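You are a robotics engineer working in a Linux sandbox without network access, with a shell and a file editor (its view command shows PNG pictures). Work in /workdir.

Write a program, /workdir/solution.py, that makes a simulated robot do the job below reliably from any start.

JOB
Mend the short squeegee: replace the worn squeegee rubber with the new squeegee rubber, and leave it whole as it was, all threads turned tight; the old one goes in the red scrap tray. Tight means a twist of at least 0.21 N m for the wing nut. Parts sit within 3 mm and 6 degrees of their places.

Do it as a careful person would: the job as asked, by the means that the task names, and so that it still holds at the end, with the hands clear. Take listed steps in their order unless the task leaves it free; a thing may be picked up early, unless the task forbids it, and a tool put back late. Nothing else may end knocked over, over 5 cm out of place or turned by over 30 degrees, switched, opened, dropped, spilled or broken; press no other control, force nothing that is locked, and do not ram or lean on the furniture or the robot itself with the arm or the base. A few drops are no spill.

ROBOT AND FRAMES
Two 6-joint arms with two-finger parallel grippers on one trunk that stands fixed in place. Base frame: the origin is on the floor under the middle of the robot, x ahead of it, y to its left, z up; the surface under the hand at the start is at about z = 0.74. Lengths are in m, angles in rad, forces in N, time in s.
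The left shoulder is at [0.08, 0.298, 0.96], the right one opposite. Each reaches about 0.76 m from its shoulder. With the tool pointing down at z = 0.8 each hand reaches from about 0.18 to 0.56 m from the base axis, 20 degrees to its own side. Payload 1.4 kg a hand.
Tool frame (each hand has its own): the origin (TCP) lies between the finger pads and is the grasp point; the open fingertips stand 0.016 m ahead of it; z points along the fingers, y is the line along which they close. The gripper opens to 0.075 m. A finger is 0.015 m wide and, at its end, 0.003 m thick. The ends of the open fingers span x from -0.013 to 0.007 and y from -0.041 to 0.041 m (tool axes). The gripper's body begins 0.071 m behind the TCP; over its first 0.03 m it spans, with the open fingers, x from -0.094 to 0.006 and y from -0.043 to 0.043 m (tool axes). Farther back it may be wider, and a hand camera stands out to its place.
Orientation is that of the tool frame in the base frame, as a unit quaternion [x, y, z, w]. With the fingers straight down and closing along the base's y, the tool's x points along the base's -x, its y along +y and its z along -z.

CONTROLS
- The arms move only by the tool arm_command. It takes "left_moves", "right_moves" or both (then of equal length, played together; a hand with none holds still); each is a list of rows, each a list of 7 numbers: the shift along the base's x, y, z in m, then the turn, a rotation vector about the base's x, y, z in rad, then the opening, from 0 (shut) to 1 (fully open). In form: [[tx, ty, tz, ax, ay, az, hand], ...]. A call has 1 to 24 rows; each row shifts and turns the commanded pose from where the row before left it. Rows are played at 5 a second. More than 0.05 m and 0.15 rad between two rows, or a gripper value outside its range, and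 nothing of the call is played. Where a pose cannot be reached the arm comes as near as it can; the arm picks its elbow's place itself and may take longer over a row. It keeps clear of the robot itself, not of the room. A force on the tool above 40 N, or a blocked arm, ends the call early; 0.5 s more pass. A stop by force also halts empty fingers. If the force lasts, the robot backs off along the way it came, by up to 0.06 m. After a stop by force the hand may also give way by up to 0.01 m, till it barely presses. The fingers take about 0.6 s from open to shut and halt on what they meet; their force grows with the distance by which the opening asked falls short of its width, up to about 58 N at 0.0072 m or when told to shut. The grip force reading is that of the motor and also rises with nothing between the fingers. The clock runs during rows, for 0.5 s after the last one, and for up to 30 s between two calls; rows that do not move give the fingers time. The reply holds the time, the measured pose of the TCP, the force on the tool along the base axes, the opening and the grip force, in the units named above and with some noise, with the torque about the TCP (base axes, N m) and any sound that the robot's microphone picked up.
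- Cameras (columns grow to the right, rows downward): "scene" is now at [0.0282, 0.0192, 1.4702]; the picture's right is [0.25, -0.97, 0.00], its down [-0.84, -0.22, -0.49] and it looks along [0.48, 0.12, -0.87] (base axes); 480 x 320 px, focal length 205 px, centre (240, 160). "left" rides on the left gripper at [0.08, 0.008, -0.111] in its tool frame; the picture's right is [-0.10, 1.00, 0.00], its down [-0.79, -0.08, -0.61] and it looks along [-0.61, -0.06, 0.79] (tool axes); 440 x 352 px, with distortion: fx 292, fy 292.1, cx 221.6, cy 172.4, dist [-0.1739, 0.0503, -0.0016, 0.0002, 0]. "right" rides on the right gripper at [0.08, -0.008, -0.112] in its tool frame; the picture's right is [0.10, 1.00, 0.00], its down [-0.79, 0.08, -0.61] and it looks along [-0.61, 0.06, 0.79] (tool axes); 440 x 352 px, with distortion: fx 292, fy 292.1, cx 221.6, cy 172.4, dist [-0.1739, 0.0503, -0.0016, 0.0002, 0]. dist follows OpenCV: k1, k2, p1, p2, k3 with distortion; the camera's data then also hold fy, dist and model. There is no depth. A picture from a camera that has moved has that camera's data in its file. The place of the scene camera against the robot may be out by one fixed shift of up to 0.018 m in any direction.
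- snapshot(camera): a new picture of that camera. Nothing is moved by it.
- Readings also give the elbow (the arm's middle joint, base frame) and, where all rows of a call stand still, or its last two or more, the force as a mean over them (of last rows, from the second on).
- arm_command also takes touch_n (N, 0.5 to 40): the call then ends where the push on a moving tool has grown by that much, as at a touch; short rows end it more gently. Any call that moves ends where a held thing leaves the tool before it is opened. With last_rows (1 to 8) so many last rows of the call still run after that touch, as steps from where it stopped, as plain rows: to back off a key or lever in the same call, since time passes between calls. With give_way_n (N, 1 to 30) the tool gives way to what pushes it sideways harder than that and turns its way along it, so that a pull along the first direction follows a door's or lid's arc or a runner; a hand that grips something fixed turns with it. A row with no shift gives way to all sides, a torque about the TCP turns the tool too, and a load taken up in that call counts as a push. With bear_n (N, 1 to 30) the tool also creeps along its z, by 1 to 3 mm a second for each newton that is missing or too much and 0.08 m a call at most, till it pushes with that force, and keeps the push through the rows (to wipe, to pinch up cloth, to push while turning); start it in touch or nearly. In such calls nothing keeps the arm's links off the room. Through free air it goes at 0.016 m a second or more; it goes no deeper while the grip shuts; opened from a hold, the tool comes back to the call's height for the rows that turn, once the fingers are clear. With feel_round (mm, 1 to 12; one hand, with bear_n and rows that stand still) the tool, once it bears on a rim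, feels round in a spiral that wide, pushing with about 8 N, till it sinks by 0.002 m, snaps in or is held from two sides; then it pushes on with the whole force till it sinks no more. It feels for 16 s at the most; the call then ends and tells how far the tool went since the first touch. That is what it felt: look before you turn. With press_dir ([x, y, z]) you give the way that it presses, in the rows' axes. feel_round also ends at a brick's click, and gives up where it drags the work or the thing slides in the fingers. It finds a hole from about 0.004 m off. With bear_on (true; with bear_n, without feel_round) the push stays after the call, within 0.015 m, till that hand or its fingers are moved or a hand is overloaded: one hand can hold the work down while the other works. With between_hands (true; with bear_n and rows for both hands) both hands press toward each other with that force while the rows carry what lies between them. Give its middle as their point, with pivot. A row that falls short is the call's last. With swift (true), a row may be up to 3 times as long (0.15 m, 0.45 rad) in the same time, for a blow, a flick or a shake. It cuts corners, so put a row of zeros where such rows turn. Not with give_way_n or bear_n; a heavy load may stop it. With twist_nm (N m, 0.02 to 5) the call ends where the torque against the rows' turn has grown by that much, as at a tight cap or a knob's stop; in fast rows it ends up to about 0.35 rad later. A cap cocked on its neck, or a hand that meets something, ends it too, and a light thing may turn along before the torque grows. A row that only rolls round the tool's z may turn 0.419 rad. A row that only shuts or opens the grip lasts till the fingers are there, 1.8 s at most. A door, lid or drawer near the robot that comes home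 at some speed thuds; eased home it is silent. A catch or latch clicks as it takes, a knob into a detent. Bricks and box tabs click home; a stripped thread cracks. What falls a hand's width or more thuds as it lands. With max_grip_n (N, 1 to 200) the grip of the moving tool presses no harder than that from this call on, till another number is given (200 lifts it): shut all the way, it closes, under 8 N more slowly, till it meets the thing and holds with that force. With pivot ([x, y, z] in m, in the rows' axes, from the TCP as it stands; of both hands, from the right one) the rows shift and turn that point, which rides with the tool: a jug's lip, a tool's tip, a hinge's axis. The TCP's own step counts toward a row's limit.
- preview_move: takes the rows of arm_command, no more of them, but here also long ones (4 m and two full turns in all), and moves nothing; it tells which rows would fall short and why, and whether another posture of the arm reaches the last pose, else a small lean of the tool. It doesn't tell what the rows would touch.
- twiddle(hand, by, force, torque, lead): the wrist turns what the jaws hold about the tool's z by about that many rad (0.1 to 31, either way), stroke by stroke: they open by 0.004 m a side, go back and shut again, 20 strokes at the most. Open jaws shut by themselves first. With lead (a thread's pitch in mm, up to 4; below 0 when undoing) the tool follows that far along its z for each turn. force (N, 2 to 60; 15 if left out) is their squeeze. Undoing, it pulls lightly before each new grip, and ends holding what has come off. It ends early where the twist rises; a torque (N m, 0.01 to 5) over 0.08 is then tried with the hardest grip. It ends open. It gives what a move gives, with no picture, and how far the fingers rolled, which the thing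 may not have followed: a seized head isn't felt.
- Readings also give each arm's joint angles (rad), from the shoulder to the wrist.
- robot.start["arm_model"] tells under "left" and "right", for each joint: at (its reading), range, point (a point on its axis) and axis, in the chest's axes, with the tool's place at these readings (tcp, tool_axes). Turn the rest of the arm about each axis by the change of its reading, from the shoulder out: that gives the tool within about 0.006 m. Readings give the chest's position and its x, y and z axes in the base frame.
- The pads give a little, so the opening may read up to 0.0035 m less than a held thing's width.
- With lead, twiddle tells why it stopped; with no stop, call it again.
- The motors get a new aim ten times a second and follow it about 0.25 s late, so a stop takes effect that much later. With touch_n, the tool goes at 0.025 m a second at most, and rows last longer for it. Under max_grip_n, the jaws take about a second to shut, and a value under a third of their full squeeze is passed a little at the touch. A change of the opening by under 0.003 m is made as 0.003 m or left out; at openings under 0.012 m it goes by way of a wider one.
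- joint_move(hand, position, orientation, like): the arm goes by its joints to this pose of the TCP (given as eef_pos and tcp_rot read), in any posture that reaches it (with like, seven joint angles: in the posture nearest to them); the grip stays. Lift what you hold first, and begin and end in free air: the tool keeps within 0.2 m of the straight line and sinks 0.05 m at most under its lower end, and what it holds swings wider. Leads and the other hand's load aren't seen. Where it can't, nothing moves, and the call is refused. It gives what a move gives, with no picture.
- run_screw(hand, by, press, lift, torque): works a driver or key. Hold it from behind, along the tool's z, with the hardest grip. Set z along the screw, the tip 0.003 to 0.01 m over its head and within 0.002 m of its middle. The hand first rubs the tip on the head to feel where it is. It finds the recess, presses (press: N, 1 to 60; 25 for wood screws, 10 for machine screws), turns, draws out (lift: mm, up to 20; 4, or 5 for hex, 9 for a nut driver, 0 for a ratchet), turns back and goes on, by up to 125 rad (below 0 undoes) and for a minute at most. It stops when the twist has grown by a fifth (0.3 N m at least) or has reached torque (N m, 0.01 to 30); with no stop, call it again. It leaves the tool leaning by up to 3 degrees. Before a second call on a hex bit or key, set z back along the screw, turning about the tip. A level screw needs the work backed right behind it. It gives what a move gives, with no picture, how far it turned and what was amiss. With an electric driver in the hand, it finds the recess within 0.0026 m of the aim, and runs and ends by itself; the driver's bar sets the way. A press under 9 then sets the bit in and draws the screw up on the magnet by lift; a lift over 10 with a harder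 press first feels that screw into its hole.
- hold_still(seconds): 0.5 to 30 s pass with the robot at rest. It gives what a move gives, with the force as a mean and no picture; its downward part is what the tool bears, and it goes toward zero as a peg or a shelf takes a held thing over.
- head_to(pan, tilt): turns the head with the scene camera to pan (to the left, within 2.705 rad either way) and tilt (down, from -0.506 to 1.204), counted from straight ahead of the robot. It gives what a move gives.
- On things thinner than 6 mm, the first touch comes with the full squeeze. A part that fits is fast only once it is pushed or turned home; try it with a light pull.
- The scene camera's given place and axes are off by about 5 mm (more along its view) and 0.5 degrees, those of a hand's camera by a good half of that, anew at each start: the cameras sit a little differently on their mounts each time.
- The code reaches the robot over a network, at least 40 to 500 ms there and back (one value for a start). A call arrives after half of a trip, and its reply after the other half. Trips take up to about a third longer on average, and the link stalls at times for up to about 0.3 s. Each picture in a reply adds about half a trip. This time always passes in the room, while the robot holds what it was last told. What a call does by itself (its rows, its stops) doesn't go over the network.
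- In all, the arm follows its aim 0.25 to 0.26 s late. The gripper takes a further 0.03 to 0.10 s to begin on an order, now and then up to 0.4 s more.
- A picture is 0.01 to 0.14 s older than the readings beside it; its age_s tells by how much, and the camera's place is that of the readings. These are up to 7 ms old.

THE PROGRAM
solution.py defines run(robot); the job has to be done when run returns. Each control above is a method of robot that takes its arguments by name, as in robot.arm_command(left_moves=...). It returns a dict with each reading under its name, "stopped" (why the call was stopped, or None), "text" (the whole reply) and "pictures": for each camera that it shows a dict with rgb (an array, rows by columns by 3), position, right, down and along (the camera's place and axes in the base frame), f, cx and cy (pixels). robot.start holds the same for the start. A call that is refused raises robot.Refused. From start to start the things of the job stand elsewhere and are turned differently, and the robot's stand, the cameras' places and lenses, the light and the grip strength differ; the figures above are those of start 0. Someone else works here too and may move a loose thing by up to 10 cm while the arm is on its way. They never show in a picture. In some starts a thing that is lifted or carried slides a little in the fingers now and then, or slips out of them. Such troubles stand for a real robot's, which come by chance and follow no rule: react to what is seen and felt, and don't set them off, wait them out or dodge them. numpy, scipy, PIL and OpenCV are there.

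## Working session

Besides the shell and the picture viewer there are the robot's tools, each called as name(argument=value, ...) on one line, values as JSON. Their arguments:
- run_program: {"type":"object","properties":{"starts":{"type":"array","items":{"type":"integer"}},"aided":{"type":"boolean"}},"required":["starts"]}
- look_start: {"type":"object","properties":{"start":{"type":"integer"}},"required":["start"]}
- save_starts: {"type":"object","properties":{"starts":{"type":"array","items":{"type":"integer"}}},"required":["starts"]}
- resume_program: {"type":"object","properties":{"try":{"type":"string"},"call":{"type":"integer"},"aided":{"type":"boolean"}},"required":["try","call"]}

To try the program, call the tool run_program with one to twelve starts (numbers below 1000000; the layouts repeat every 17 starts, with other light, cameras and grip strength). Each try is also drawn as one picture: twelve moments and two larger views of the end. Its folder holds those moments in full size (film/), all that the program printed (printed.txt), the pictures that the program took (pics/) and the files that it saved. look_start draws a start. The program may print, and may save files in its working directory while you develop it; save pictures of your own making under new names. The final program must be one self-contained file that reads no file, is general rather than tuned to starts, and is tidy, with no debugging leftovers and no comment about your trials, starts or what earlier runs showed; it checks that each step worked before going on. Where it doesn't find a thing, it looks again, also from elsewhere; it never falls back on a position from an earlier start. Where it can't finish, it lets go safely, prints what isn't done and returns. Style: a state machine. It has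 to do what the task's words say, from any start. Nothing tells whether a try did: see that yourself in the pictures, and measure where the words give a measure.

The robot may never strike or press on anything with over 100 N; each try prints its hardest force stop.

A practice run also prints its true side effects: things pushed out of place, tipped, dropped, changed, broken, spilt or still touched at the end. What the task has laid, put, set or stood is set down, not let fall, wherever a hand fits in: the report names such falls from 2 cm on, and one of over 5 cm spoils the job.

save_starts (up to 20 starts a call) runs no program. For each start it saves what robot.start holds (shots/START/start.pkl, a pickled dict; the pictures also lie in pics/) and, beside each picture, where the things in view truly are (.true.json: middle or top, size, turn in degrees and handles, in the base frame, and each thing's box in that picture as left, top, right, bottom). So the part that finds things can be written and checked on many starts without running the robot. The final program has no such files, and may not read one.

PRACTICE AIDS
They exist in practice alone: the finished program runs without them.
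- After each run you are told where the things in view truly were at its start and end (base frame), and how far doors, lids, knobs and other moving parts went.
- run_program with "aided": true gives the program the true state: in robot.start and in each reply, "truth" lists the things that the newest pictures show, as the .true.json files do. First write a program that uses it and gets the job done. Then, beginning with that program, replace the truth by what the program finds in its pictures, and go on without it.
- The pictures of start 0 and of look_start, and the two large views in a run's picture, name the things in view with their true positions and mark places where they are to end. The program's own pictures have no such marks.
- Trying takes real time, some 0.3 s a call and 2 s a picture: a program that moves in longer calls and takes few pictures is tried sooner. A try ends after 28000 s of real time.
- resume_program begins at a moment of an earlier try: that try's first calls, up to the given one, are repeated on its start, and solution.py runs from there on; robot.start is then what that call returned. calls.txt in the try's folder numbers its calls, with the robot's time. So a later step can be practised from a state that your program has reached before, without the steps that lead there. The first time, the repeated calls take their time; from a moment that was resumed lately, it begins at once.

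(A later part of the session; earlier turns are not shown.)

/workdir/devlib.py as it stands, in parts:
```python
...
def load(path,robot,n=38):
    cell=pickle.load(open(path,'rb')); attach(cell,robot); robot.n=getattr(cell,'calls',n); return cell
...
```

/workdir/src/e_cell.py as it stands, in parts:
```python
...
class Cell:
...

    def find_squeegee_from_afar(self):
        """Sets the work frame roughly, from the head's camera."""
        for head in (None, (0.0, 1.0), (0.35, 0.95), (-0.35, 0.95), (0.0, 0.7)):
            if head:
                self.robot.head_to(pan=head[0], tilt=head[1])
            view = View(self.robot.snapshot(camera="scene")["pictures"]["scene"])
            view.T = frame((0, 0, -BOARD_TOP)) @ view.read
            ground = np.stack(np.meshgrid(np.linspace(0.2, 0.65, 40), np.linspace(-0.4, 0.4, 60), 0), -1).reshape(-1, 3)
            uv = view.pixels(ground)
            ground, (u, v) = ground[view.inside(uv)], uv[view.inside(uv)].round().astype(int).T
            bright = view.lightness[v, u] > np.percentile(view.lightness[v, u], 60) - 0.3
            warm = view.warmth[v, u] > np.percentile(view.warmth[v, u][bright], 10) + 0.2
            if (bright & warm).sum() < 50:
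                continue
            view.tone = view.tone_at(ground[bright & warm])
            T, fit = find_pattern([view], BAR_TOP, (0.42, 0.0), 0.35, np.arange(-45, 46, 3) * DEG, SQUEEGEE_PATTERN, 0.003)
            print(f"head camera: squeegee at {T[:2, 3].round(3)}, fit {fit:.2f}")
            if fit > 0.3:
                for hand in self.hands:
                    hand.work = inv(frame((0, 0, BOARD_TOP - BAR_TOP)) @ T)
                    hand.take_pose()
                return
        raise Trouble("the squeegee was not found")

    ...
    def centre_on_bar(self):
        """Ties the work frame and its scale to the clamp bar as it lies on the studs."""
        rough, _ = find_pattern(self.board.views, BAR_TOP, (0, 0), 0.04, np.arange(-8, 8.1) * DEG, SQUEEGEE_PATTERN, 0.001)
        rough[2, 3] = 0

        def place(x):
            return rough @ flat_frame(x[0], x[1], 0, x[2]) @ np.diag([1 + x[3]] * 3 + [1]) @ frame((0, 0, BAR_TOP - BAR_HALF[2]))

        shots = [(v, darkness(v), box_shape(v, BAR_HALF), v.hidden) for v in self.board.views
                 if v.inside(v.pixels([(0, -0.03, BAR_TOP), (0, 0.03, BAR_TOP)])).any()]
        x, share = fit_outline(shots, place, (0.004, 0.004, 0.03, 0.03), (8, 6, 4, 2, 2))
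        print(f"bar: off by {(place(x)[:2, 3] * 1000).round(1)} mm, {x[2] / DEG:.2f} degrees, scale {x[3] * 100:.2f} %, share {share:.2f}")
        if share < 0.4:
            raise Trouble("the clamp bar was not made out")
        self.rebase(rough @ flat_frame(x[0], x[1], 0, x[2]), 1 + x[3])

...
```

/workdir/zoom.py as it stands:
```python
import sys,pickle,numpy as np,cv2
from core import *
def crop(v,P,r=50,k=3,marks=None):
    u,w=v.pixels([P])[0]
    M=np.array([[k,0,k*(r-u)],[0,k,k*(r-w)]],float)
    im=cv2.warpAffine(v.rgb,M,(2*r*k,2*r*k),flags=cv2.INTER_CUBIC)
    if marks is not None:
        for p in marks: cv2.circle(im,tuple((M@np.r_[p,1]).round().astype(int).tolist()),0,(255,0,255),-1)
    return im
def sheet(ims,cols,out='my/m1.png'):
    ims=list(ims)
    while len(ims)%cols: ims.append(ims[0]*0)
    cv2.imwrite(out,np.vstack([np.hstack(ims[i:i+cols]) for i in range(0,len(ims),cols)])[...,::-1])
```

```bash
cd /workdir && d=$(ls -d runs/* | tail -1) && echo $d && cat $d/dev.txt | sed "s/('wing nut', \[329, 169, 758\], 163, 0)//; s/squeegee /H/; s/worn sque/W/; s/clamp bar/B/" | cut -c1-220
```

```text
runs/015_start0
above True [  0.11 -42.03  46.33  90.34   8.59] F [0.3 0.  1.8] w 0.0432 [('wing nut', [405, 65, 781], -90, 0)]
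at True [ -1.12 -45.22  26.76  90.16   9.98] F [ 1.74 -2.08 -2.72] w 0.0432 [('wing nut', [405, 65, 781], -90, 0)]
back [-3.61  1.48 -1.49] [ 0.37 -0.   -0.2 ]
back [1.71 0.31 0.26] [1.71 0.31 0.26]
back [ 0.98 -0.36  1.2 ] [ 0.98 -0.36  1.2 ]
back [0.04 0.13 0.46] [0.04 0.13 0.46]
back [0.1  0.38 0.09] [0.1  0.38 0.09]
back [0.44 0.73 0.58] [0.44 0.73 0.58]
back [ 0.62 -0.08  0.57] [ 0.62 -0.08  0.57]
back [-0.38 -0.47  1.7 ] [-0.38 -0.47  1.7 ]
back [ 0.29  0.01 -0.34] [ 0.29  0.01 -0.34]
back [1.51 0.9  1.34] [ 0.81 -0.69  1.23]
back [-0.36 -0.28  0.08] [-0.36 -0.28  0.08]
back [-1.78 -0.58 -0.23] [-1.78 -0.58 -0.23]
back [ 0.72 -0.25 -0.5 ] [ 0.72 -0.25 -0.5 ]
off True [  -1.67  -46.88   35.34 -136.69    8.62] F [ 1.7 -1.9  5.6] w 0.0111 [, ('wing nut', [405, 65, 788], -156, 2)]
lifted True [  -3.15  -45.96   45.43 -136.13    8.44] F [ 0.1 -0.2 -3.4] w 0.0111 [, ('wing nut', [404, 66, 798], -156, 2)]
low True [ -75.62  -57.67   16.98 -179.      9.78] F [-0.2  0.5  2.9] w 0.0111 [, ('wing nut', [332, 53, 770], 162, 0)]
[ -76.69  -58.91    8.19 -179.48    9.67] [-2.47  2.55  1.07]
[-75.96 -59.25   5.82 179.82   9.43] [-3.9   4.06  3.11]
[-76.15 -59.17   5.51 179.71   9.76] [ 2.28 -0.31  8.82]
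set True [-72.94 -60.55   3.66 179.92  10.37] F [1.05 0.44 3.85] w 0.0301 [, ('wing nut', [332, 53, 758], 159, 0)]
bar above True [-0.6  20.09 37.8  91.02  8.85] F [-1.  -0.1  2.2] w 0.0362 [('B', [405, 110, 768], -90, 0), ('W', [393, 109, 759], -90, 0), ('H', [429, 110, 767], -90, 0)]
bar at True [ 2.13 16.64 17.85 89.71 10.54] F [-1.13  0.3  -0.15] w 0.0362 [('B', [405, 110, 768], -90, 0), ('W', [393, 109, 759], -90, 0), ('H', [429, 110, 767], -90, 0)]
bar shut True [ 1.18 16.69 17.61 89.81 10.58] F [-0.72 -0.12 -0.03] w 0.0211 [('B', [406, 110, 768], -90, 0), ('W', [394, 110, 759], -90, 0), ('H', [429, 110, 767], -90, 0)]
SAVED bar.pkl after call 294
bar lift True [ 1.15 16.81 19.5  89.83 10.52] F [ 0.13 -0.66 -4.08] w 0.0211 [('B', [406, 110, 770], -90, 0), ('W', [394, 110, 759], -90, 4), ('H', [429, 110, 767], -90, 0)]
bar lift True [ 1.36 16.69 25.25 89.85 10.5 ] F [ 0.43 -0.72 -3.9 ] w 0.0211 [('B', [406, 110, 776], -90, 0), ('W', [394, 110, 759], -90, 5), ('H', [429, 110, 767], -90, 0)]
bar lift True [ 1.37 16.8  29.8  89.87 10.51] F [-0.11 -0.62 -3.77] w 0.0211 [('B', [406, 110, 780], -90, 0), ('W', [394, 110, 759], -90, 5), ('H', [429, 110, 767], -90, 0)]
bar lift True [ 1.36 16.78 35.03 89.83 10.52] F [ 1.6  -1.07 -3.55] w 0.0211 [('B', [406, 110, 785], -90, 0), ('W', [394, 110, 759], -90, 5), ('H', [429, 110, 767], -90, 0)]
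bar lift True [ 1.29 16.89 38.82 89.86 10.52] F [ 0.49 -0.33 -3.88] w 0.0211 [('B', [406, 110, 789], -90, 0), ('W', [394, 110, 759], -90, 5), ('H', [429, 110, 767], -90, 0)]
bar lift True [ 1.07 17.03 45.21 89.87 10.52] F [ 0.36 -0.37 -3.82] w 0.0211 [('B', [406, 110, 795], -90, 0), ('W', [394, 110, 759], -90, 5), ('H', [429, 110, 767], -90, 0)]
bar low True [-132.75   17.26   17.33   90.14    9.61] F [-0.1  0.1  1.6] w 0.0211 [('B', [273, 110, 767], -90, 1), ('W', [394, 110, 759], -90, 5), ('H', [429, 110, 767], -90, 0)]
[-131.39   17.36    8.68   90.3     9.54] [-0.17 -0.42  1.39]
[-130.13   17.57    4.19   90.41    9.94] [-0.51 -0.4   1.93]
[-130.34   17.96    3.04   90.33    9.94] [-1.26  0.09  3.71]
bar set True [-130.95   17.51    2.4    90.15   10.03] F [-0.82 -0.01  2.48] w 0.034 [('B', [275, 110, 753], -90, 0), ('W', [394, 110, 759], -90, 5), ('H', [429, 110, 767], -90, 0)]
old above True [-12.3  -23.63  35.24 -89.88   8.55] F [ 6.9  8.6 -1. ] w 0.0559 [('B', [275, 110, 753], -90, 0), ('W', [394, 110, 759], -90, 5), ('H', [429, 110, 767], -90, 0)]
old at True [ -9.58 -14.52  11.69 -89.94  10.77] F [-4.41 -5.13 -0.55] w 0.0559 [('B', [275, 110, 753], -90, 0), ('W', [394, 110, 759], -90, 5), ('H', [429, 110, 767], -90, 0)]
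SAVED old.pkl after call 329
old shut True [-11.38 -14.53  11.92 -89.91  10.74] F [1.64 2.08 2.06] w 0.0439 [('B', [275, 110, 753], -90, 0), ('W', [394, 109, 759], -90, 4), ('H', [429, 110, 767], -90, 0)]
old lift True [-11.54 -14.85  12.13 -89.91  10.63] F [ 3.52  5.12 -1.64] w 0.0439 [('B', [275, 110, 753], -90, 0), ('W', [393, 109, 760], -90, 4), ('H', [429, 110, 767], -90, 0)]
old lift True [-11.55 -14.95  16.74 -89.91  10.51] F [ 3.89  4.87 -3.45] w 0.0439 [('B', [275, 110, 753], -90, 0), ('W', [393, 109, 764], -90, 4), ('H', [429, 110, 767], -90, 0)]
old lift True [-12.01 -14.96  22.09 -90.03  10.58] F [ 0.71  0.97 -3.42] w 0.0439 [('B', [275, 110, 753], -90, 0), ('W', [393, 109, 770], -90, 3), ('H', [429, 110, 767], -90, 0)]
old lift True [-12.03 -15.08  26.69 -90.05  10.48] F [ 0.74  0.49 -3.35] w 0.0439 [('B', [275, 110, 753], -90, 0), ('W', [393, 109, 774], -90, 3), ('H', [429, 110, 767], -90, 0)]
old lift True [-12.03 -15.1   29.87 -90.05  10.47] F [ 0.72  1.18 -3.71] w 0.0439 [('B', [275, 110, 753], -90, 0), ('W', [393, 109, 777], -90, 3), ('H', [429, 110, 767], -90, 0)]
old lift True [-11.93 -15.15  38.47 -90.01  10.48] F [-0.95 -1.35 -2.64] w 0.0439 [('B', [275, 110, 753], -90, 0), ('W', [393, 109, 786], -90, 3), ('H', [429, 110, 767], -90, 0)]
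old lift True [-12.18 -15.32  43.56 -90.01  10.61] F [ 6.58  8.09 -1.74] w 0.0439 [('B', [275, 110, 753], -90, 0), ('W', [393, 109, 791], -90, 4), ('H', [429, 110, 767], -90, 0)]
old low True [  20.62 -262.63   26.44  -89.83    9.64] F [-0.1 -0.1  1.7] w 0.0439 [('B', [275, 110, 753], -90, 0), ('W', [426, -138, 774], -90, 3), ('H', [429, 110, 767], -90, 0)]
[  20.5  -260.36   13.5   -89.55    9.79] [ 0.07 -0.32  1.15]
[  20.02 -260.12   10.66  -89.57    9.46] [-3.63 -4.35  8.72]
[  19.81 -259.89    8.44  -89.65    9.37] [ 0.28 -2.65 14.32]
old set True [  21.   -261.73    9.69  -89.73    9.39] F [-2.08 -1.3   0.97] w 0.0539 [('B', [275, 110, 753], -90, 0), ('W', [426, -137, 757], -90, 0), ('H', [429, 110, 767], -90, 0)]
studs True [-0.09 21.96 65.06 91.51  8.98] F [-2.1  2.1  0.8] w 0.058 [('B', [275, 110, 753], -90, 0), ('W', [426, -137, 757], -90, 0), ('H', [429, 110, 767], -90, 0)]
studs True [ -1.33 -45.24  64.95  90.22   0.47] F [-3.9  4.5  0.5] w 0.058 [('B', [275, 110, 753], -90, 0), ('W', [426, -137, 757], -90, 0), ('H', [429, 110, 767], -90, 0)]
studs True [-6.07 -2.57 69.61 46.12  1.23] F [ 4.4 -3.8 -0.2] w 0.058 [('B', [275, 110, 753], -90, 0), ('W', [426, -137, 757], -90, 0), ('H', [429, 110, 767], -90, 0)]
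studs True [ -2.68  -0.91  69.98 179.99   0.86] F [ 6.6 -3.  -0.8] w 0.058 [('B', [275, 110, 753], -90, 0), ('W', [426, -137, 757], -90, 0), ('H', [429, 110, 767], -90, 0)]
studs True [ 19.94  -0.87  73.59 136.66   0.06] F [-4.4  3.5  0.1] w 0.058 [('B', [275, 110, 753], -90, 0), ('W', [426, -137, 757], -90, 0), ('H', [429, 110, 767], -90, 0)]
new far True [ 12.52 252.75  82.44  91.35   9.21] F [-0.8 -0.7 -2.3] w 0.058 [('new squee', [419, 345, 761], -90, 0)]
new above True [ 13.17 252.78  41.06  91.19   9.26] F [ 0.1 -0.6  2.8] w 0.058 [('new squee', [419, 345, 761], -90, 0)]
new at True [ 15.42 252.86  10.44  90.09   9.71] F [ 1.28 -0.09  2.61] w 0.058 [('new squee', [430, 345, 766], -90, 36)]
new shut True [ 39.69 253.78  21.77  88.09  10.9 ] F [ 0.55 -0.65 15.91] w 0.0083 [('new squee', [444, 345, 772], -91, 86)]
new hover True [-13.62  15.19  53.57  90.    10.07] F [-4.   2.  -1.6] w 0.0083 [('new squee', [391, 108, 804], -90, 91)]
SAVED state.pkl after call 376
```

```bash
cd /workdir && python3 - <<'EOF'
from zoom import *
V=pickle.load(open('runs/015_start0/views.pkl','rb'))
ims=[]
seen=set()
for t,v,w in V:
    if t in('bar shut','bar low','old above','old shut','old low','old set','studs','new far','new above','new at','new shut','new hover'):
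        im=v.rgb.copy(); cv2.putText(im,t,(3,12),0,0.45,(255,0,255)); ims.append(im)
sheet(ims,4)
EOF
tail -22 runs/015_start0/calls.txt
```

```text
355 493.6 s arm_command
356 493.8 s snapshot
357 495.5 s arm_command
358 495.7 s snapshot
359 497.7 s arm_command
360 497.9 s snapshot
361 501.4 s arm_command
362 501.6 s snapshot
363 503.6 s arm_command
364 503.8 s snapshot
365 506.8 s arm_command
366 507.1 s snapshot
367 508.7 s arm_command
368 509.0 s snapshot
369 510.5 s arm_command
370 511.8 s arm_command
371 512.0 s snapshot
372 513.6 s arm_command
373 513.8 s snapshot
374 515.1 s arm_command
375 517.6 s arm_command
376 517.8 s snapshot
```

View /workdir/my/m1.png

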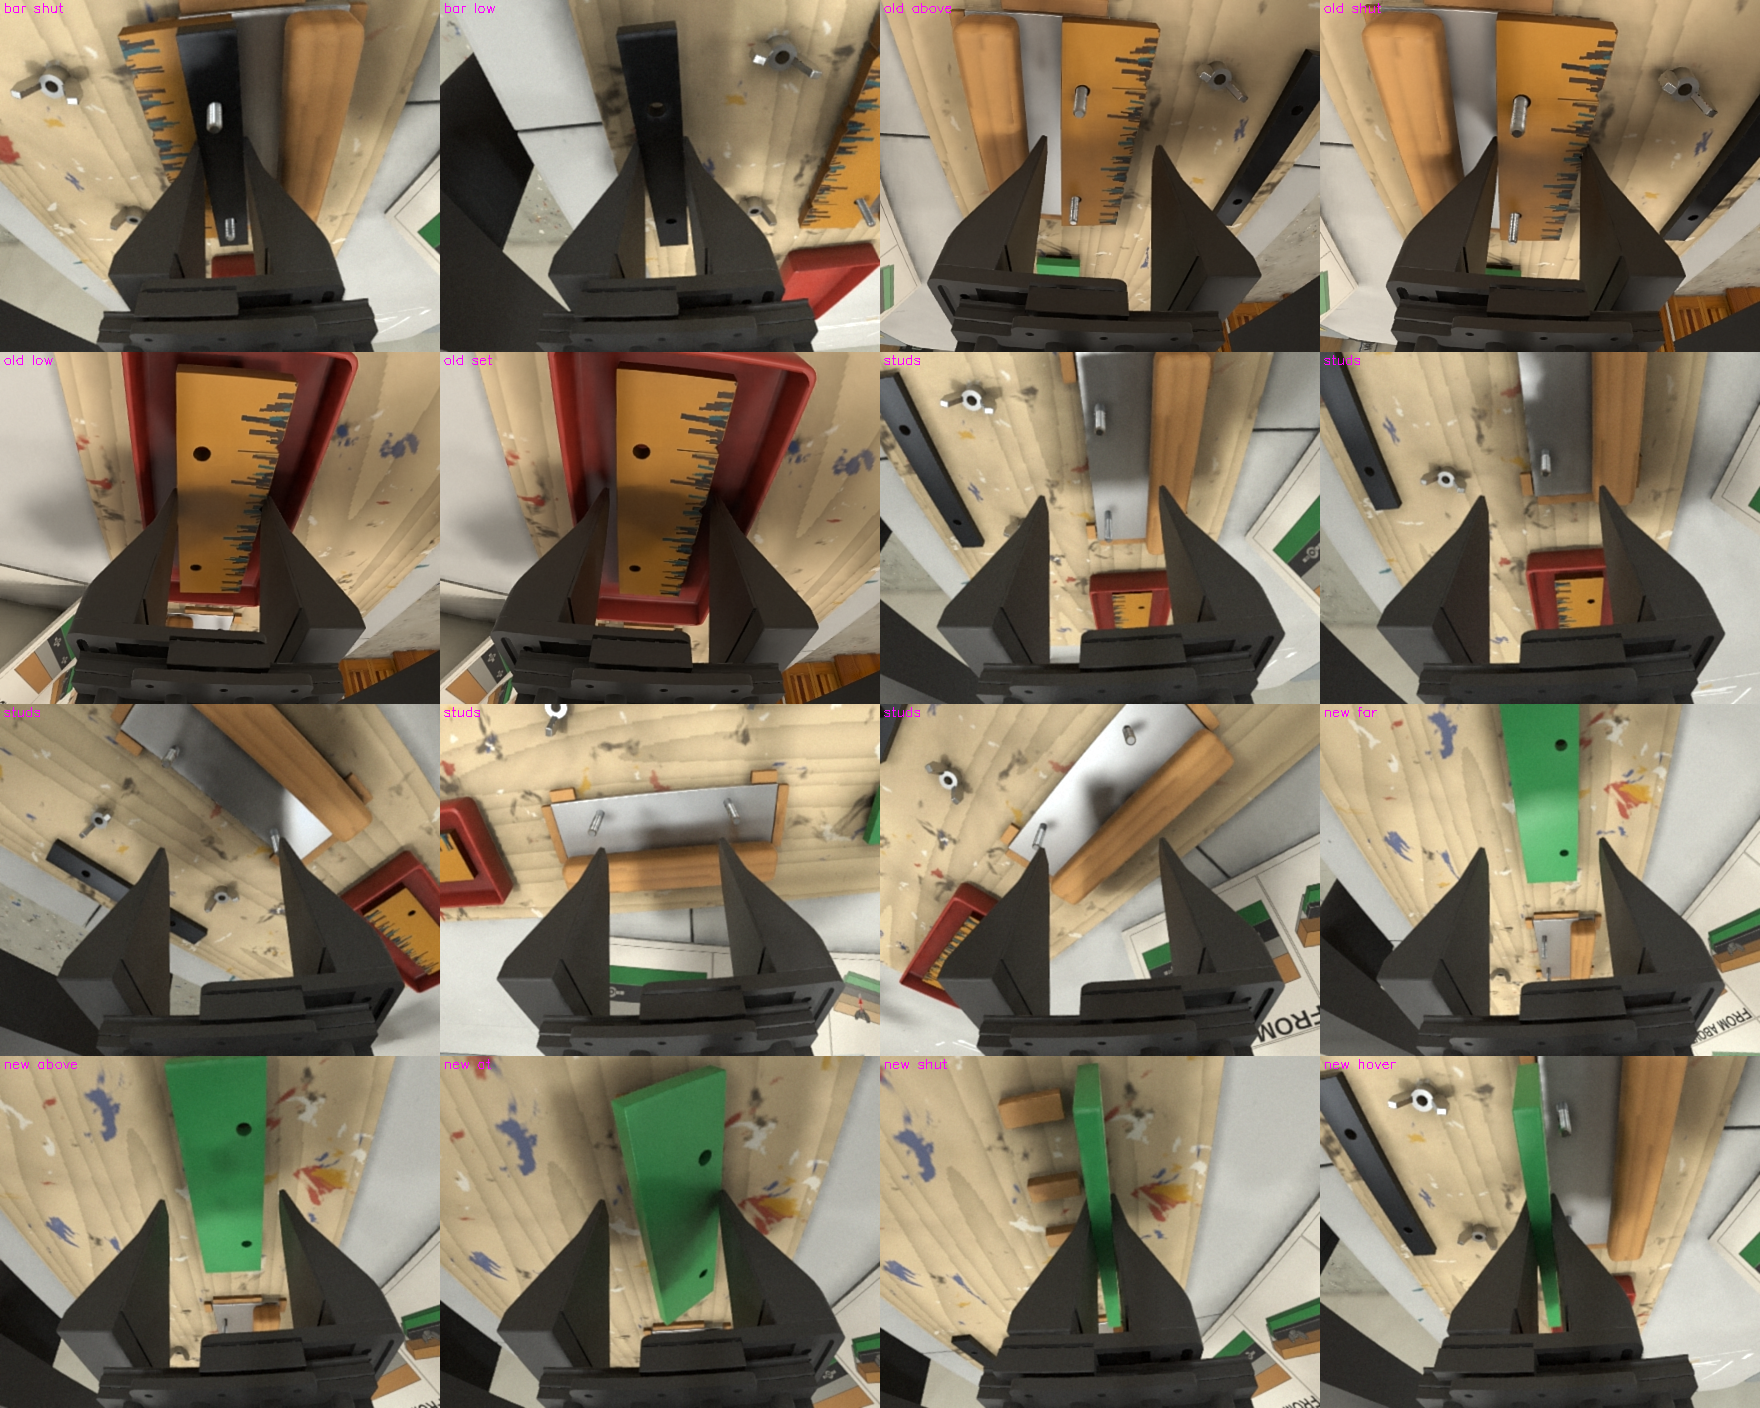

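```bash
cd /workdir && ls && wc -l src/* devlib.py && cat build.sh && cat src/a_base.py src/b_view.py
```

```text
__pycache__
build.sh
core.py
dev.py
devlib.py
kin.py
mont.py
my
pics
runs
shots
solution.py
src
start0
t_ba.py
t_bar.py
t_fing.py
t_fing2.py
t_kin.py
t_map.py
t_nut.py
t_tip.py
vis.py
zoom.py
  108 src/a_base.py
  308 src/b_view.py
  173 src/c_board.py
  225 src/d_arm.py
  177 src/e_cell.py
   51 src/f_parts.py
   66 devlib.py
 1108 total
#!/bin/bash
cd /workdir; cat src/[a-y]_*.py > core.py
import cv2
import numpy as np
from scipy.optimize import least_squares
from scipy.spatial.transform import Rotation

# Work frame: origin on the board between the two studs, x toward the handle, y along the bar, z up.
BOARD_TOP = 0.749
STUD_Y = 0.045
STUD_TOP = 0.037
HUB_TOP = 0.009
PLATE_TOP = 0.006
BAR_HALF = np.array([0.011, 0.08, 0.004])
RUBBER_HALF = np.array([0.0225, 0.08, 0.0045])
RUBBER_HOLE_X = 0.0115
BAR_TOP = PLATE_TOP + 2 * RUBBER_HALF[2] + 2 * BAR_HALF[2]
HOLDER_BOX = (np.array([-0.036, -0.092, 0.0]), np.array([0.068, 0.092, 0.036]))
FULL_OPEN = 0.075
TIP = 0.016
DEG = np.pi / 180
WRIST_STIFFNESS = 9.7
TRIM_LIMIT = np.repeat([0.012, 0.08], 3)


class Trouble(Exception):
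    """A step did not work."""


# ---------------------------------------------------------------- geometry

def turn(w):
    return cv2.Rodrigues(np.asarray(w, float))[0]


def turn_of(R):
    return Rotation.from_matrix(R).as_rotvec()


def frame(p=(0, 0, 0), R=np.eye(3)):
    T = np.eye(4)
    T[:3, :3], T[:3, 3] = R, p
    return T


def twist(x):
    return frame(x[:3], turn(x[3:6]))


def flat_frame(x, y, z, yaw):
    return frame((x, y, z), turn((0, 0, yaw)))


def inv(T):
    return frame(-T[:3, :3].T @ T[:3, 3], T[:3, :3].T)


def apply(T, P):
    return np.asarray(P) @ T[:3, :3].T + T[:3, 3]


def gap(A, B):
    """Shift and turn, in the outer axes, that lead from pose B to pose A."""
    return np.r_[A[:3, 3] - B[:3, 3], turn_of(A[:3, :3] @ B[:3, :3].T)]


def nudged(T, d):
    return frame(T[:3, 3] + d[:3], turn(d[3:6]) @ T[:3, :3])


def yaw_of(T):
    return np.arctan2(-T[0, 1], T[1, 1])


def wrap(angle, period=2 * np.pi):
    return (angle + period / 2) % period - period / 2


def tool_frame(pose):
    """A pose is (x, y, z, yaw, lean): the point between the fingertips, and the lean toward the camera."""
    R = turn((0, 0, pose[3])) @ turn((0, -pose[4], 0)) @ np.diag([-1.0, 1.0, -1.0])
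    return frame(pose[:3], R)


def pose_of(T, near):
    """The pose of a tool frame, with its yaw taken close to near."""
    yaw = near + wrap(yaw_of(T) - near)
    return np.r_[T[:3, 3], yaw, np.arctan2(T[:2, 2] @ (np.cos(yaw), np.sin(yaw)), -T[2, 2])]


def tilt_of(T):
    return np.arccos(np.clip(T[2, 2], -1, 1))


def unit(v):
    return v / np.linalg.norm(v, axis=-1, keepdims=True)


def disk(r):
    return cv2.getStructuringElement(cv2.MORPH_ELLIPSE, (2 * r + 1, 2 * r + 1))


def ramp(x, lo, hi):
    return np.clip((x - lo) / (hi - lo), 0, 1).astype(np.float32)


def sample(image, uv):
    return cv2.remap(image, uv.astype(np.float32), None, cv2.INTER_LINEAR, borderMode=cv2.BORDER_REPLICATE)


# ---------------------------------------------------------------- pictures

class View:
    """A picture and the pose T of its camera."""

    def __init__(self, picture):
        self.rgb = np.asarray(picture["rgb"])
        self.h, self.w = self.rgb.shape[:2]
        self.f = np.array([picture["f"], picture.get("fy", picture["f"])], float)
        self.c = np.array([picture["cx"], picture["cy"]], float) - 0.5
        self.dist = np.array(picture.get("dist", np.zeros(5)), float)
        axes = np.array([picture["right"], picture["down"], picture["along"]], float).T
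        self.read = frame(picture["position"], Rotation.from_matrix(axes).as_matrix())
        self.T = self.read
        self.log = np.log(self.rgb.astype(np.float32) + 8)
        soft = cv2.GaussianBlur(self.log, (0, 0), 0.8)
        self.warmth = soft[..., 0] - soft[..., 2]
        self.greenness = soft[..., 1] - (soft[..., 0] + soft[..., 2]) / 2
        self.lightness = soft.mean(2)
        self.tone = None
        self.wood = None
        self.hidden = np.zeros((self.h, self.w), np.uint8)

    @property
    def eye(self):
        return self.T[:3, 3]

    def gradients(self):
        """The products xx, xy and yy of the colour gradient."""
        if getattr(self, "tensor", None) is None:
            soft = cv2.GaussianBlur(self.log, (0, 0), 0.7)
            grey = soft.mean(2, keepdims=True)
            gx, gy = (cv2.Sobel(np.concatenate([grey, 2 * (soft - grey)], 2), -1, *d) / 8 for d in ((1, 0), (0, 1)))
            self.tensor = np.stack([(gx * gx).sum(2), (gx * gy).sum(2), (gy * gy).sum(2)], -1)
        return self.tensor

    def lens(self, Q):
        z = np.maximum(Q[..., 2], 1e-3)
        x, y = Q[..., 0] / z, Q[..., 1] / z
        k1, k2, p1, p2, k3 = self.dist.tolist()
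        r2 = np.minimum(x * x + y * y, 2.5)
        k = 1 + r2 * (k1 + r2 * (k2 + r2 * k3))
        u = x * k + 2 * p1 * x * y + p2 * (r2 + 2 * x * x)
        v = y * k + p1 * (r2 + 2 * y * y) + 2 * p2 * x * y
        (fx, fy), (cx, cy) = self.f.tolist(), self.c.tolist()
        return np.stack([u * fx + cx, v * fy + cy], -1)

    def pixels(self, P):
        return self.lens((np.asarray(P) - self.eye) @ self.T[:3, :3])

    def inside(self, uv, margin=0):
        return (uv >= margin).all(-1) & (uv < np.array([self.w, self.h]) - 1 - margin).all(-1)

    def rays(self, uv):
        K = np.array([[self.f[0], 0, self.c[0]], [0, self.f[1], self.c[1]], [0, 0, 1]])
        n = cv2.undistortPointsIter(np.asarray(uv, float).reshape(-1, 1, 2), K, self.dist, None, None,
                                    (cv2.TERM_CRITERIA_COUNT, 20, 0)).reshape(-1, 2)
        return np.c_[n, np.ones(len(n))] @ self.T[:3, :3].T

    def hit(self, uv, z=0.0):
        d = self.rays(uv)
        return self.eye + d * ((z - self.eye[2]) / d[:, 2])[:, None]

    def grid(self, plane, shape, step):
        """Pixels of a grid that starts at the origin of the frame plane and runs along its x and y."""
        M = (inv(self.T) @ plane).astype(np.float32)
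        i = np.arange(shape[0], dtype=np.float32)[:, None, None] * step
        j = np.arange(shape[1], dtype=np.float32)[None, :, None] * step
        return self.lens(M[:3, 3] + i * M[:3, 0] + j * M[:3, 1]).astype(np.float32)

    def slide(self, P):
        """How the board points P under fixed pixels move when the camera is nudged."""
        d = P - self.eye
        J = np.concatenate([np.tile(np.eye(3), (len(d), 1, 1)), np.cross(d[:, None], np.eye(3))], 2)
        return J[:, :2] - (d[:, :2] / d[:, 2:])[:, :, None] * J[:, 2:]

    def cover(self, T, lo, hi):
        """Mask of the box from lo to hi in the frame T."""
        axes = [np.linspace(a, b, n) for a, b, n in zip(lo, hi, (5, 7, 2))]
        uv = self.pixels(apply(T, np.stack(np.meshgrid(*axes), -1).reshape(-1, 3)))
        mask = np.zeros((self.h, self.w), np.uint8)
        cv2.fillConvexPoly(mask, cv2.convexHull(np.clip(uv, -2000, 2000).round().astype(np.int32)), 1)
        return mask

    def tone_at(self, P):
        """The typical colour of the picture at the points P."""
        uv = self.pixels(P)
        u, v = uv[self.inside(uv)].round().astype(int).T
        lit = self.lightness[v, u] > np.percentile(self.lightness[v, u], 80) - 0.5
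        return np.array([np.median(c[v, u][lit]) for c in (self.warmth, self.greenness, self.lightness)])

    def mark_wood(self, margin=0.0):
        """Marks the bare board with its specks."""
        warm, green, light = self.tone
        m = (abs(self.warmth - warm) < 0.17) & (abs(self.greenness - green) < 0.07) & (self.lightness > light - 0.9)
        m = cv2.morphologyEx(m.astype(np.uint8), cv2.MORPH_OPEN, disk(2))
        _, label, stats, _ = cv2.connectedComponentsWithStats(1 - m, connectivity=4)
        speck = stats[:, cv2.CC_STAT_AREA] < 700
        speck[0] = True
        grow = np.array([margin, margin, 0])
        m = speck[label].astype(np.uint8) * (1 - self.cover(np.eye(4), HOLDER_BOX[0] - grow, HOLDER_BOX[1] + grow))
        m[[0, -1]] = m[:, [0, -1]] = 0
        self.wood = cv2.erode(m, disk(3))

    def colour(self, name):
        """How much each pixel has that colour, from 0 to 1, judged against the board's tone."""
        warm, green, light = (c - t for c, t in zip((self.warmth, self.greenness, self.lightness), self.tone))
        if name == "dark":
            return ramp(light, -0.55, -1.0) * ramp(warm, 0.35, 0.1) * ramp(green, 0.25, 0.1)
        if name == "green":
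            return ramp(green, 0.15, 0.4)
        if name == "red":
            return ramp(green, -0.2, -0.38) * ramp(warm, 0.2, 0.5)
        return ramp(warm, 0.2, 0.45) * ramp(green, -0.25, -0.12)


def find_pattern(views, z, centre, reach, yaws, patches, step=0.002):
    """Finds a flat pattern at the height z. A patch is (colour, weight, x from, x to, half length).

    Returns its frame and how well it fits, 1 at best."""
    rim = int(np.ceil(max(max(abs(p[2]), abs(p[3]), p[4]) for p in patches) / step)) + 1
    n = int(reach / step) + rim
    plane = frame((centre[0] - n * step, centre[1] - n * step, z))
    seen, colours = 0, {p[0]: 0 for p in patches}
    for view in views:
        uv = view.grid(plane, (2 * n + 1, 2 * n + 1), step)
        weight = cv2.remap(1 - view.hidden.astype(np.float32), uv, None, cv2.INTER_NEAREST)
        seen = seen + weight
        for name in colours:
            colours[name] = colours[name] + weight * cv2.remap(view.colour(name), uv, None, cv2.INTER_LINEAR)
    layers = {name: c / np.maximum(seen, 1) for name, c in colours.items()}
    layers["seen"] = np.minimum(seen, 1)
    best, m = (-np.inf, None), 2 * (n - rim) + 1
    for yaw in yaws:
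        M = cv2.getRotationMatrix2D((n, n), -yaw / DEG, 1)
        sums = {name: cv2.integral(cv2.warpAffine(layer, M, seen.shape)) for name, layer in layers.items()}
        fit = 0
        for name, weight, x0, x1, half in patches:
            a, b, c, d = (rim + int(round(e / step + 0.5 + 1e-6)) for e in (x0, x1, -half, half))
            total, area = (S[b:b + m, d:d + m] - S[a:a + m, d:d + m] - S[b:b + m, c:c + m] + S[a:a + m, c:c + m]
                           for S in (sums[name], sums["seen"]))
            fit = fit + weight * total / np.maximum(area, 0.6 * (b - a) * (d - c))
        i, j = np.unravel_index(np.argmax(fit), fit.shape)
        if fit[i, j] > best[0]:
            best = (fit[i, j], flat_frame(centre[0], centre[1], z, yaw) @ frame(((i + rim - n) * step, (j + rim - n) * step, 0)))
    return best[1], best[0]


def slab_pattern(colour, half, border=0.008):
    """A rectangle of one colour with none of it round about."""
    x, y = half[:2]
    ratio = (x + border) * (y + border) / (x * y)
    return [(colour, 1 + 0.5 / (ratio - 1), -x, x, y), (colour, -0.5 * ratio / (ratio - 1), -x - border, x + border, y + border)]


SQUEEGEE_PATTERN = [("dark", 0.4, -0.011, 0.011, 0.08), ("orange", 0.5, -0.034, -0.011, 0.08),
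                    ("orange", 0.4, 0.035, 0.059, 0.08), ("orange", -0.3, -0.011, 0.03, 0.08),
                    ("orange", -0.6, -0.06, 0.085, 0.12), ("dark", -0.5, -0.06, 0.085, 0.12)]


def box_outline(eye, half, step=0.003):
    """Points along the outline of a box about the origin as seen from eye, with directions and inner points."""
    points, along = [], []
    for k in range(3):
        a, b = (i for i in range(3) if i != k)
        for sa in (-1, 1):
            for sb in (-1, 1):
                if (sa * eye[a] > half[a]) != (sb * eye[b] > half[b]):
                    q = np.zeros((max(2, int(2 * half[k] / step)), 3))
                    q[:, k] = np.linspace(-1, 1, len(q)) * (half[k] - 0.002)
                    q[:, a], q[:, b] = sa * half[a], sb * half[b]
                    points.append(q)
                    along.append(np.tile(np.eye(3)[k], (len(q), 1)))
    points, along = np.vstack(points), np.vstack(along)
    return points, along, points * along


def finger_outline(width):
    """The same for the two fingertips, from the point between them, in the tool's axes."""
    edges = [((5.8, 0.7, 0), (5.8, 1.9, 0), 3), ((5.8, 2.9, -2), (5.8, 5.5, -16), 12),
             ((3.8, 0, 0), (-3.9, 0, 0), 7), ((-7.6, 0, -2), (-23.1, 0.4, -20), 12)]
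    points = np.vstack([np.linspace(a, b, n) for a, b, n in edges]) / 1000 + (0, width / 2 + 0.0003, 0)
    along = np.vstack([np.tile(unit(np.subtract(b, a)), (n, 1)) for a, b, n in edges])
    inner = np.tile((0, width / 2 + 0.002, -0.01), (len(points), 1))
    return tuple(np.vstack([a, a * (1, -1, 1)]) for a in (points, along, inner))


def outline_pixels(view, T, outline):
    """Pixels and outward normals of an outline that is given in the frame T."""
    points, along, inner = outline
    uv = view.pixels(apply(T, points))
    normal = unit((view.pixels(apply(T, points + along * 1e-4)) - uv)[:, ::-1] * (1, -1))
    return uv, normal * np.sign(((uv - view.pixels(apply(T, inner))) * normal).sum(1))[:, None]


def find_edges(image, uv, normal, reach, least):
    """Along each normal, the place where the image falls most steeply."""
    d = np.arange(-reach - 1.5, reach + 1.6, 0.5)
    side = normal[:, ::-1] * (1, -1)
    profile = sum(sample(image, (uv + side * k)[:, None] + normal[:, None] * d[:, None]) for k in (-1, 0, 1)) / 3
    fall, d = (profile[:, :-4] - profile[:, 4:]) / 2, d[2:-2]
    k = np.argmax(fall[:, 1:-1] * (1 - 0.4 * (d[1:-1] / (reach + 1)) ** 2), 1) + 1
    a, b, c = (fall[np.arange(len(k)), k + i] for i in (-1, 0, 1))
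    offset = d[k] + 0.5 * np.clip((a - c) / np.minimum(2 * (a - 2 * b + c), -1e-9), -1, 1)
    return uv + normal * offset[:, None], (b > least) & (b >= a) & (b >= c)


def fit_outline(shots, place, spread, reaches, least=4.0):
    """Fits an outline to the edges in pictures.

    A shot is (view, image that is high inside the outline, outline as a function of the frame, hidden
    pixels or None); place gives the frame from parameters that are expected within spread of zero.
    Returns the parameters and the share of the outline in view that was found."""
    x = np.zeros(len(spread) + 1)
    for reach in reaches:
        seen, expected = [], 0
        for view, image, shape, hidden in shots:
            outline = shape(place(x))
            uv, normal = outline_pixels(view, place(x), outline)
            visible = view.inside(uv, 3)
            if hidden is not None:
                visible &= sample(hidden, uv[None])[0] == 0
            edge, ok = find_edges(image, uv, normal, reach, least)
            ok &= visible
            expected += visible.sum()
            seen.append((view, outline[0][ok], edge[ok], normal[ok]))

        def misses(y):
            T = place(y)
            return np.concatenate([((v.pixels(apply(T, P)) - e) * n).sum(1) + y[-1] for v, P, e, n in seen])

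        scale, prior = max(0.3, reach / 8), np.r_[spread, 0.3]
        for _ in range(4):
            r = misses(x)
            J = np.stack([(misses(x + e) - r) / 1e-3 for e in np.diag(prior) * 1e-3], 1)
            w = 1 / (1 + (r / scale) ** 2) / (2 * scale) ** 2
            x = x - prior * np.linalg.solve((J.T * w) @ J + np.eye(len(x)), (J.T * w) @ r + x / prior)
    return x[:-1], (abs(misses(x)) < 0.8).sum() / max(expected, 20)


def box_shape(view, half):
    return lambda T: box_outline(apply(inv(T), view.eye), half)


def darkness(view):
    return -np.minimum(view.rgb.max(2), 130).astype(np.float32)


def circle_edges(x, y, z, radius, n):
    a = (np.arange(n) + 0.5) * 2 * np.pi / n
    return np.c_[x + radius * np.cos(a), y + radius * np.sin(a), z + 0 * a, -np.sin(a), np.cos(a), 0 * a]


def line_edges(a, b, n):
    a, b = np.array(a, float), np.array(b, float)
    return np.c_[a + (np.arange(n)[:, None] + 0.5) / n * (b - a), np.tile(unit(b - a), (n, 1))]


def nut_edges():
    """Points and directions of the edges on a wing nut's upper side; its wings lie along x."""
    edges = [circle_edges(0, 0, HUB_TOP, 0.0065, 28), circle_edges(0, 0, HUB_TOP, 0.003, 16)]
    for s in (-1, 1):
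        root, peak, end = (np.array([s * r, 0, z]) for r, z in ((0.0055, HUB_TOP), (0.0112, 0.0187), (0.0152, 0.0177)))
        side = np.array([0, 0.0018, 0])
        edges += [line_edges(a + t, b + t, n) for a, b, n in ((root, peak, 4), (peak, end, 3)) for t in (side, -side)]
        edges += [line_edges(a - side, a + side, 2) for a in (peak, end)]
    return np.vstack(edges)


def stud_edges(eye, foot):
    """The same for a stud that shows from the height foot up, as seen from eye."""
    side = 0.003 * unit(np.cross(eye, (0, 0, 1)))
    rim = circle_edges(0, 0, STUD_TOP - 0.0007, 0.003, 20)
    return np.vstack([circle_edges(0, 0, STUD_TOP, 0.0023, 14), rim[rim[:, :2] @ eye[:2] < 0]]
                     + [line_edges(t + (0, 0, foot + 0.001), t + (0, 0, STUD_TOP - 0.001), 8) for t in (side, -side)])


def edge_fit(view, edges, frames):
    """How clearly the edges show, from 0 to 1, with the thing in each of the frames."""
    M = (inv(view.T) @ frames).astype(np.float32)
    points, along = (edges[:, k:k + 3].astype(np.float32) @ M[:, :3, :3].transpose(0, 2, 1) for k in (0, 3))
    points += M[:, None, :3, 3]
    uv = view.lens(points)
    t = unit(view.lens(points + along * np.float32(1e-3)) - uv)
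    J = cv2.remap(view.gradients(), uv, None, cv2.INTER_CUBIC)
    across = J[..., 0] * t[..., 1] ** 2 - 2 * J[..., 1] * t[..., 0] * t[..., 1] + J[..., 2] * t[..., 0] ** 2
    strength = np.sqrt(np.maximum(across, 0))
    return (strength / (strength + 0.1)).mean(1)


def match_edges(shots, T, reach, step):
    """Seeks a thing within reach of the frame T: shifts and turns about its own axes.

    A shot is (view, edges). Returns the best frame and its fit."""
    reach, step = np.array(reach, float), np.array(step, float)
    best, counts = np.zeros(6), np.round(reach / step)
    for _ in range(7):
        X = best + np.stack(np.meshgrid(*(np.arange(-n, n + 1) for n in counts)), -1).reshape(-1, 6) * step
        frames = np.tile(np.eye(4), (len(X), 1, 1))
        frames[:, :3, 3], frames[:, :3, :3] = X[:, :3], Rotation.from_rotvec(X[:, 3:]).as_matrix()
        frames = T @ frames
        fit = np.concatenate([np.mean([edge_fit(view, edges, frames[k:k + 4000]) for view, edges in shots], 0)
                              for k in range(0, len(X), 4000)])
        k = np.argmax(fit)
        best, counts, step = X[k], np.sign(reach), step * 0.6
    return frames[k], fit[k]
```

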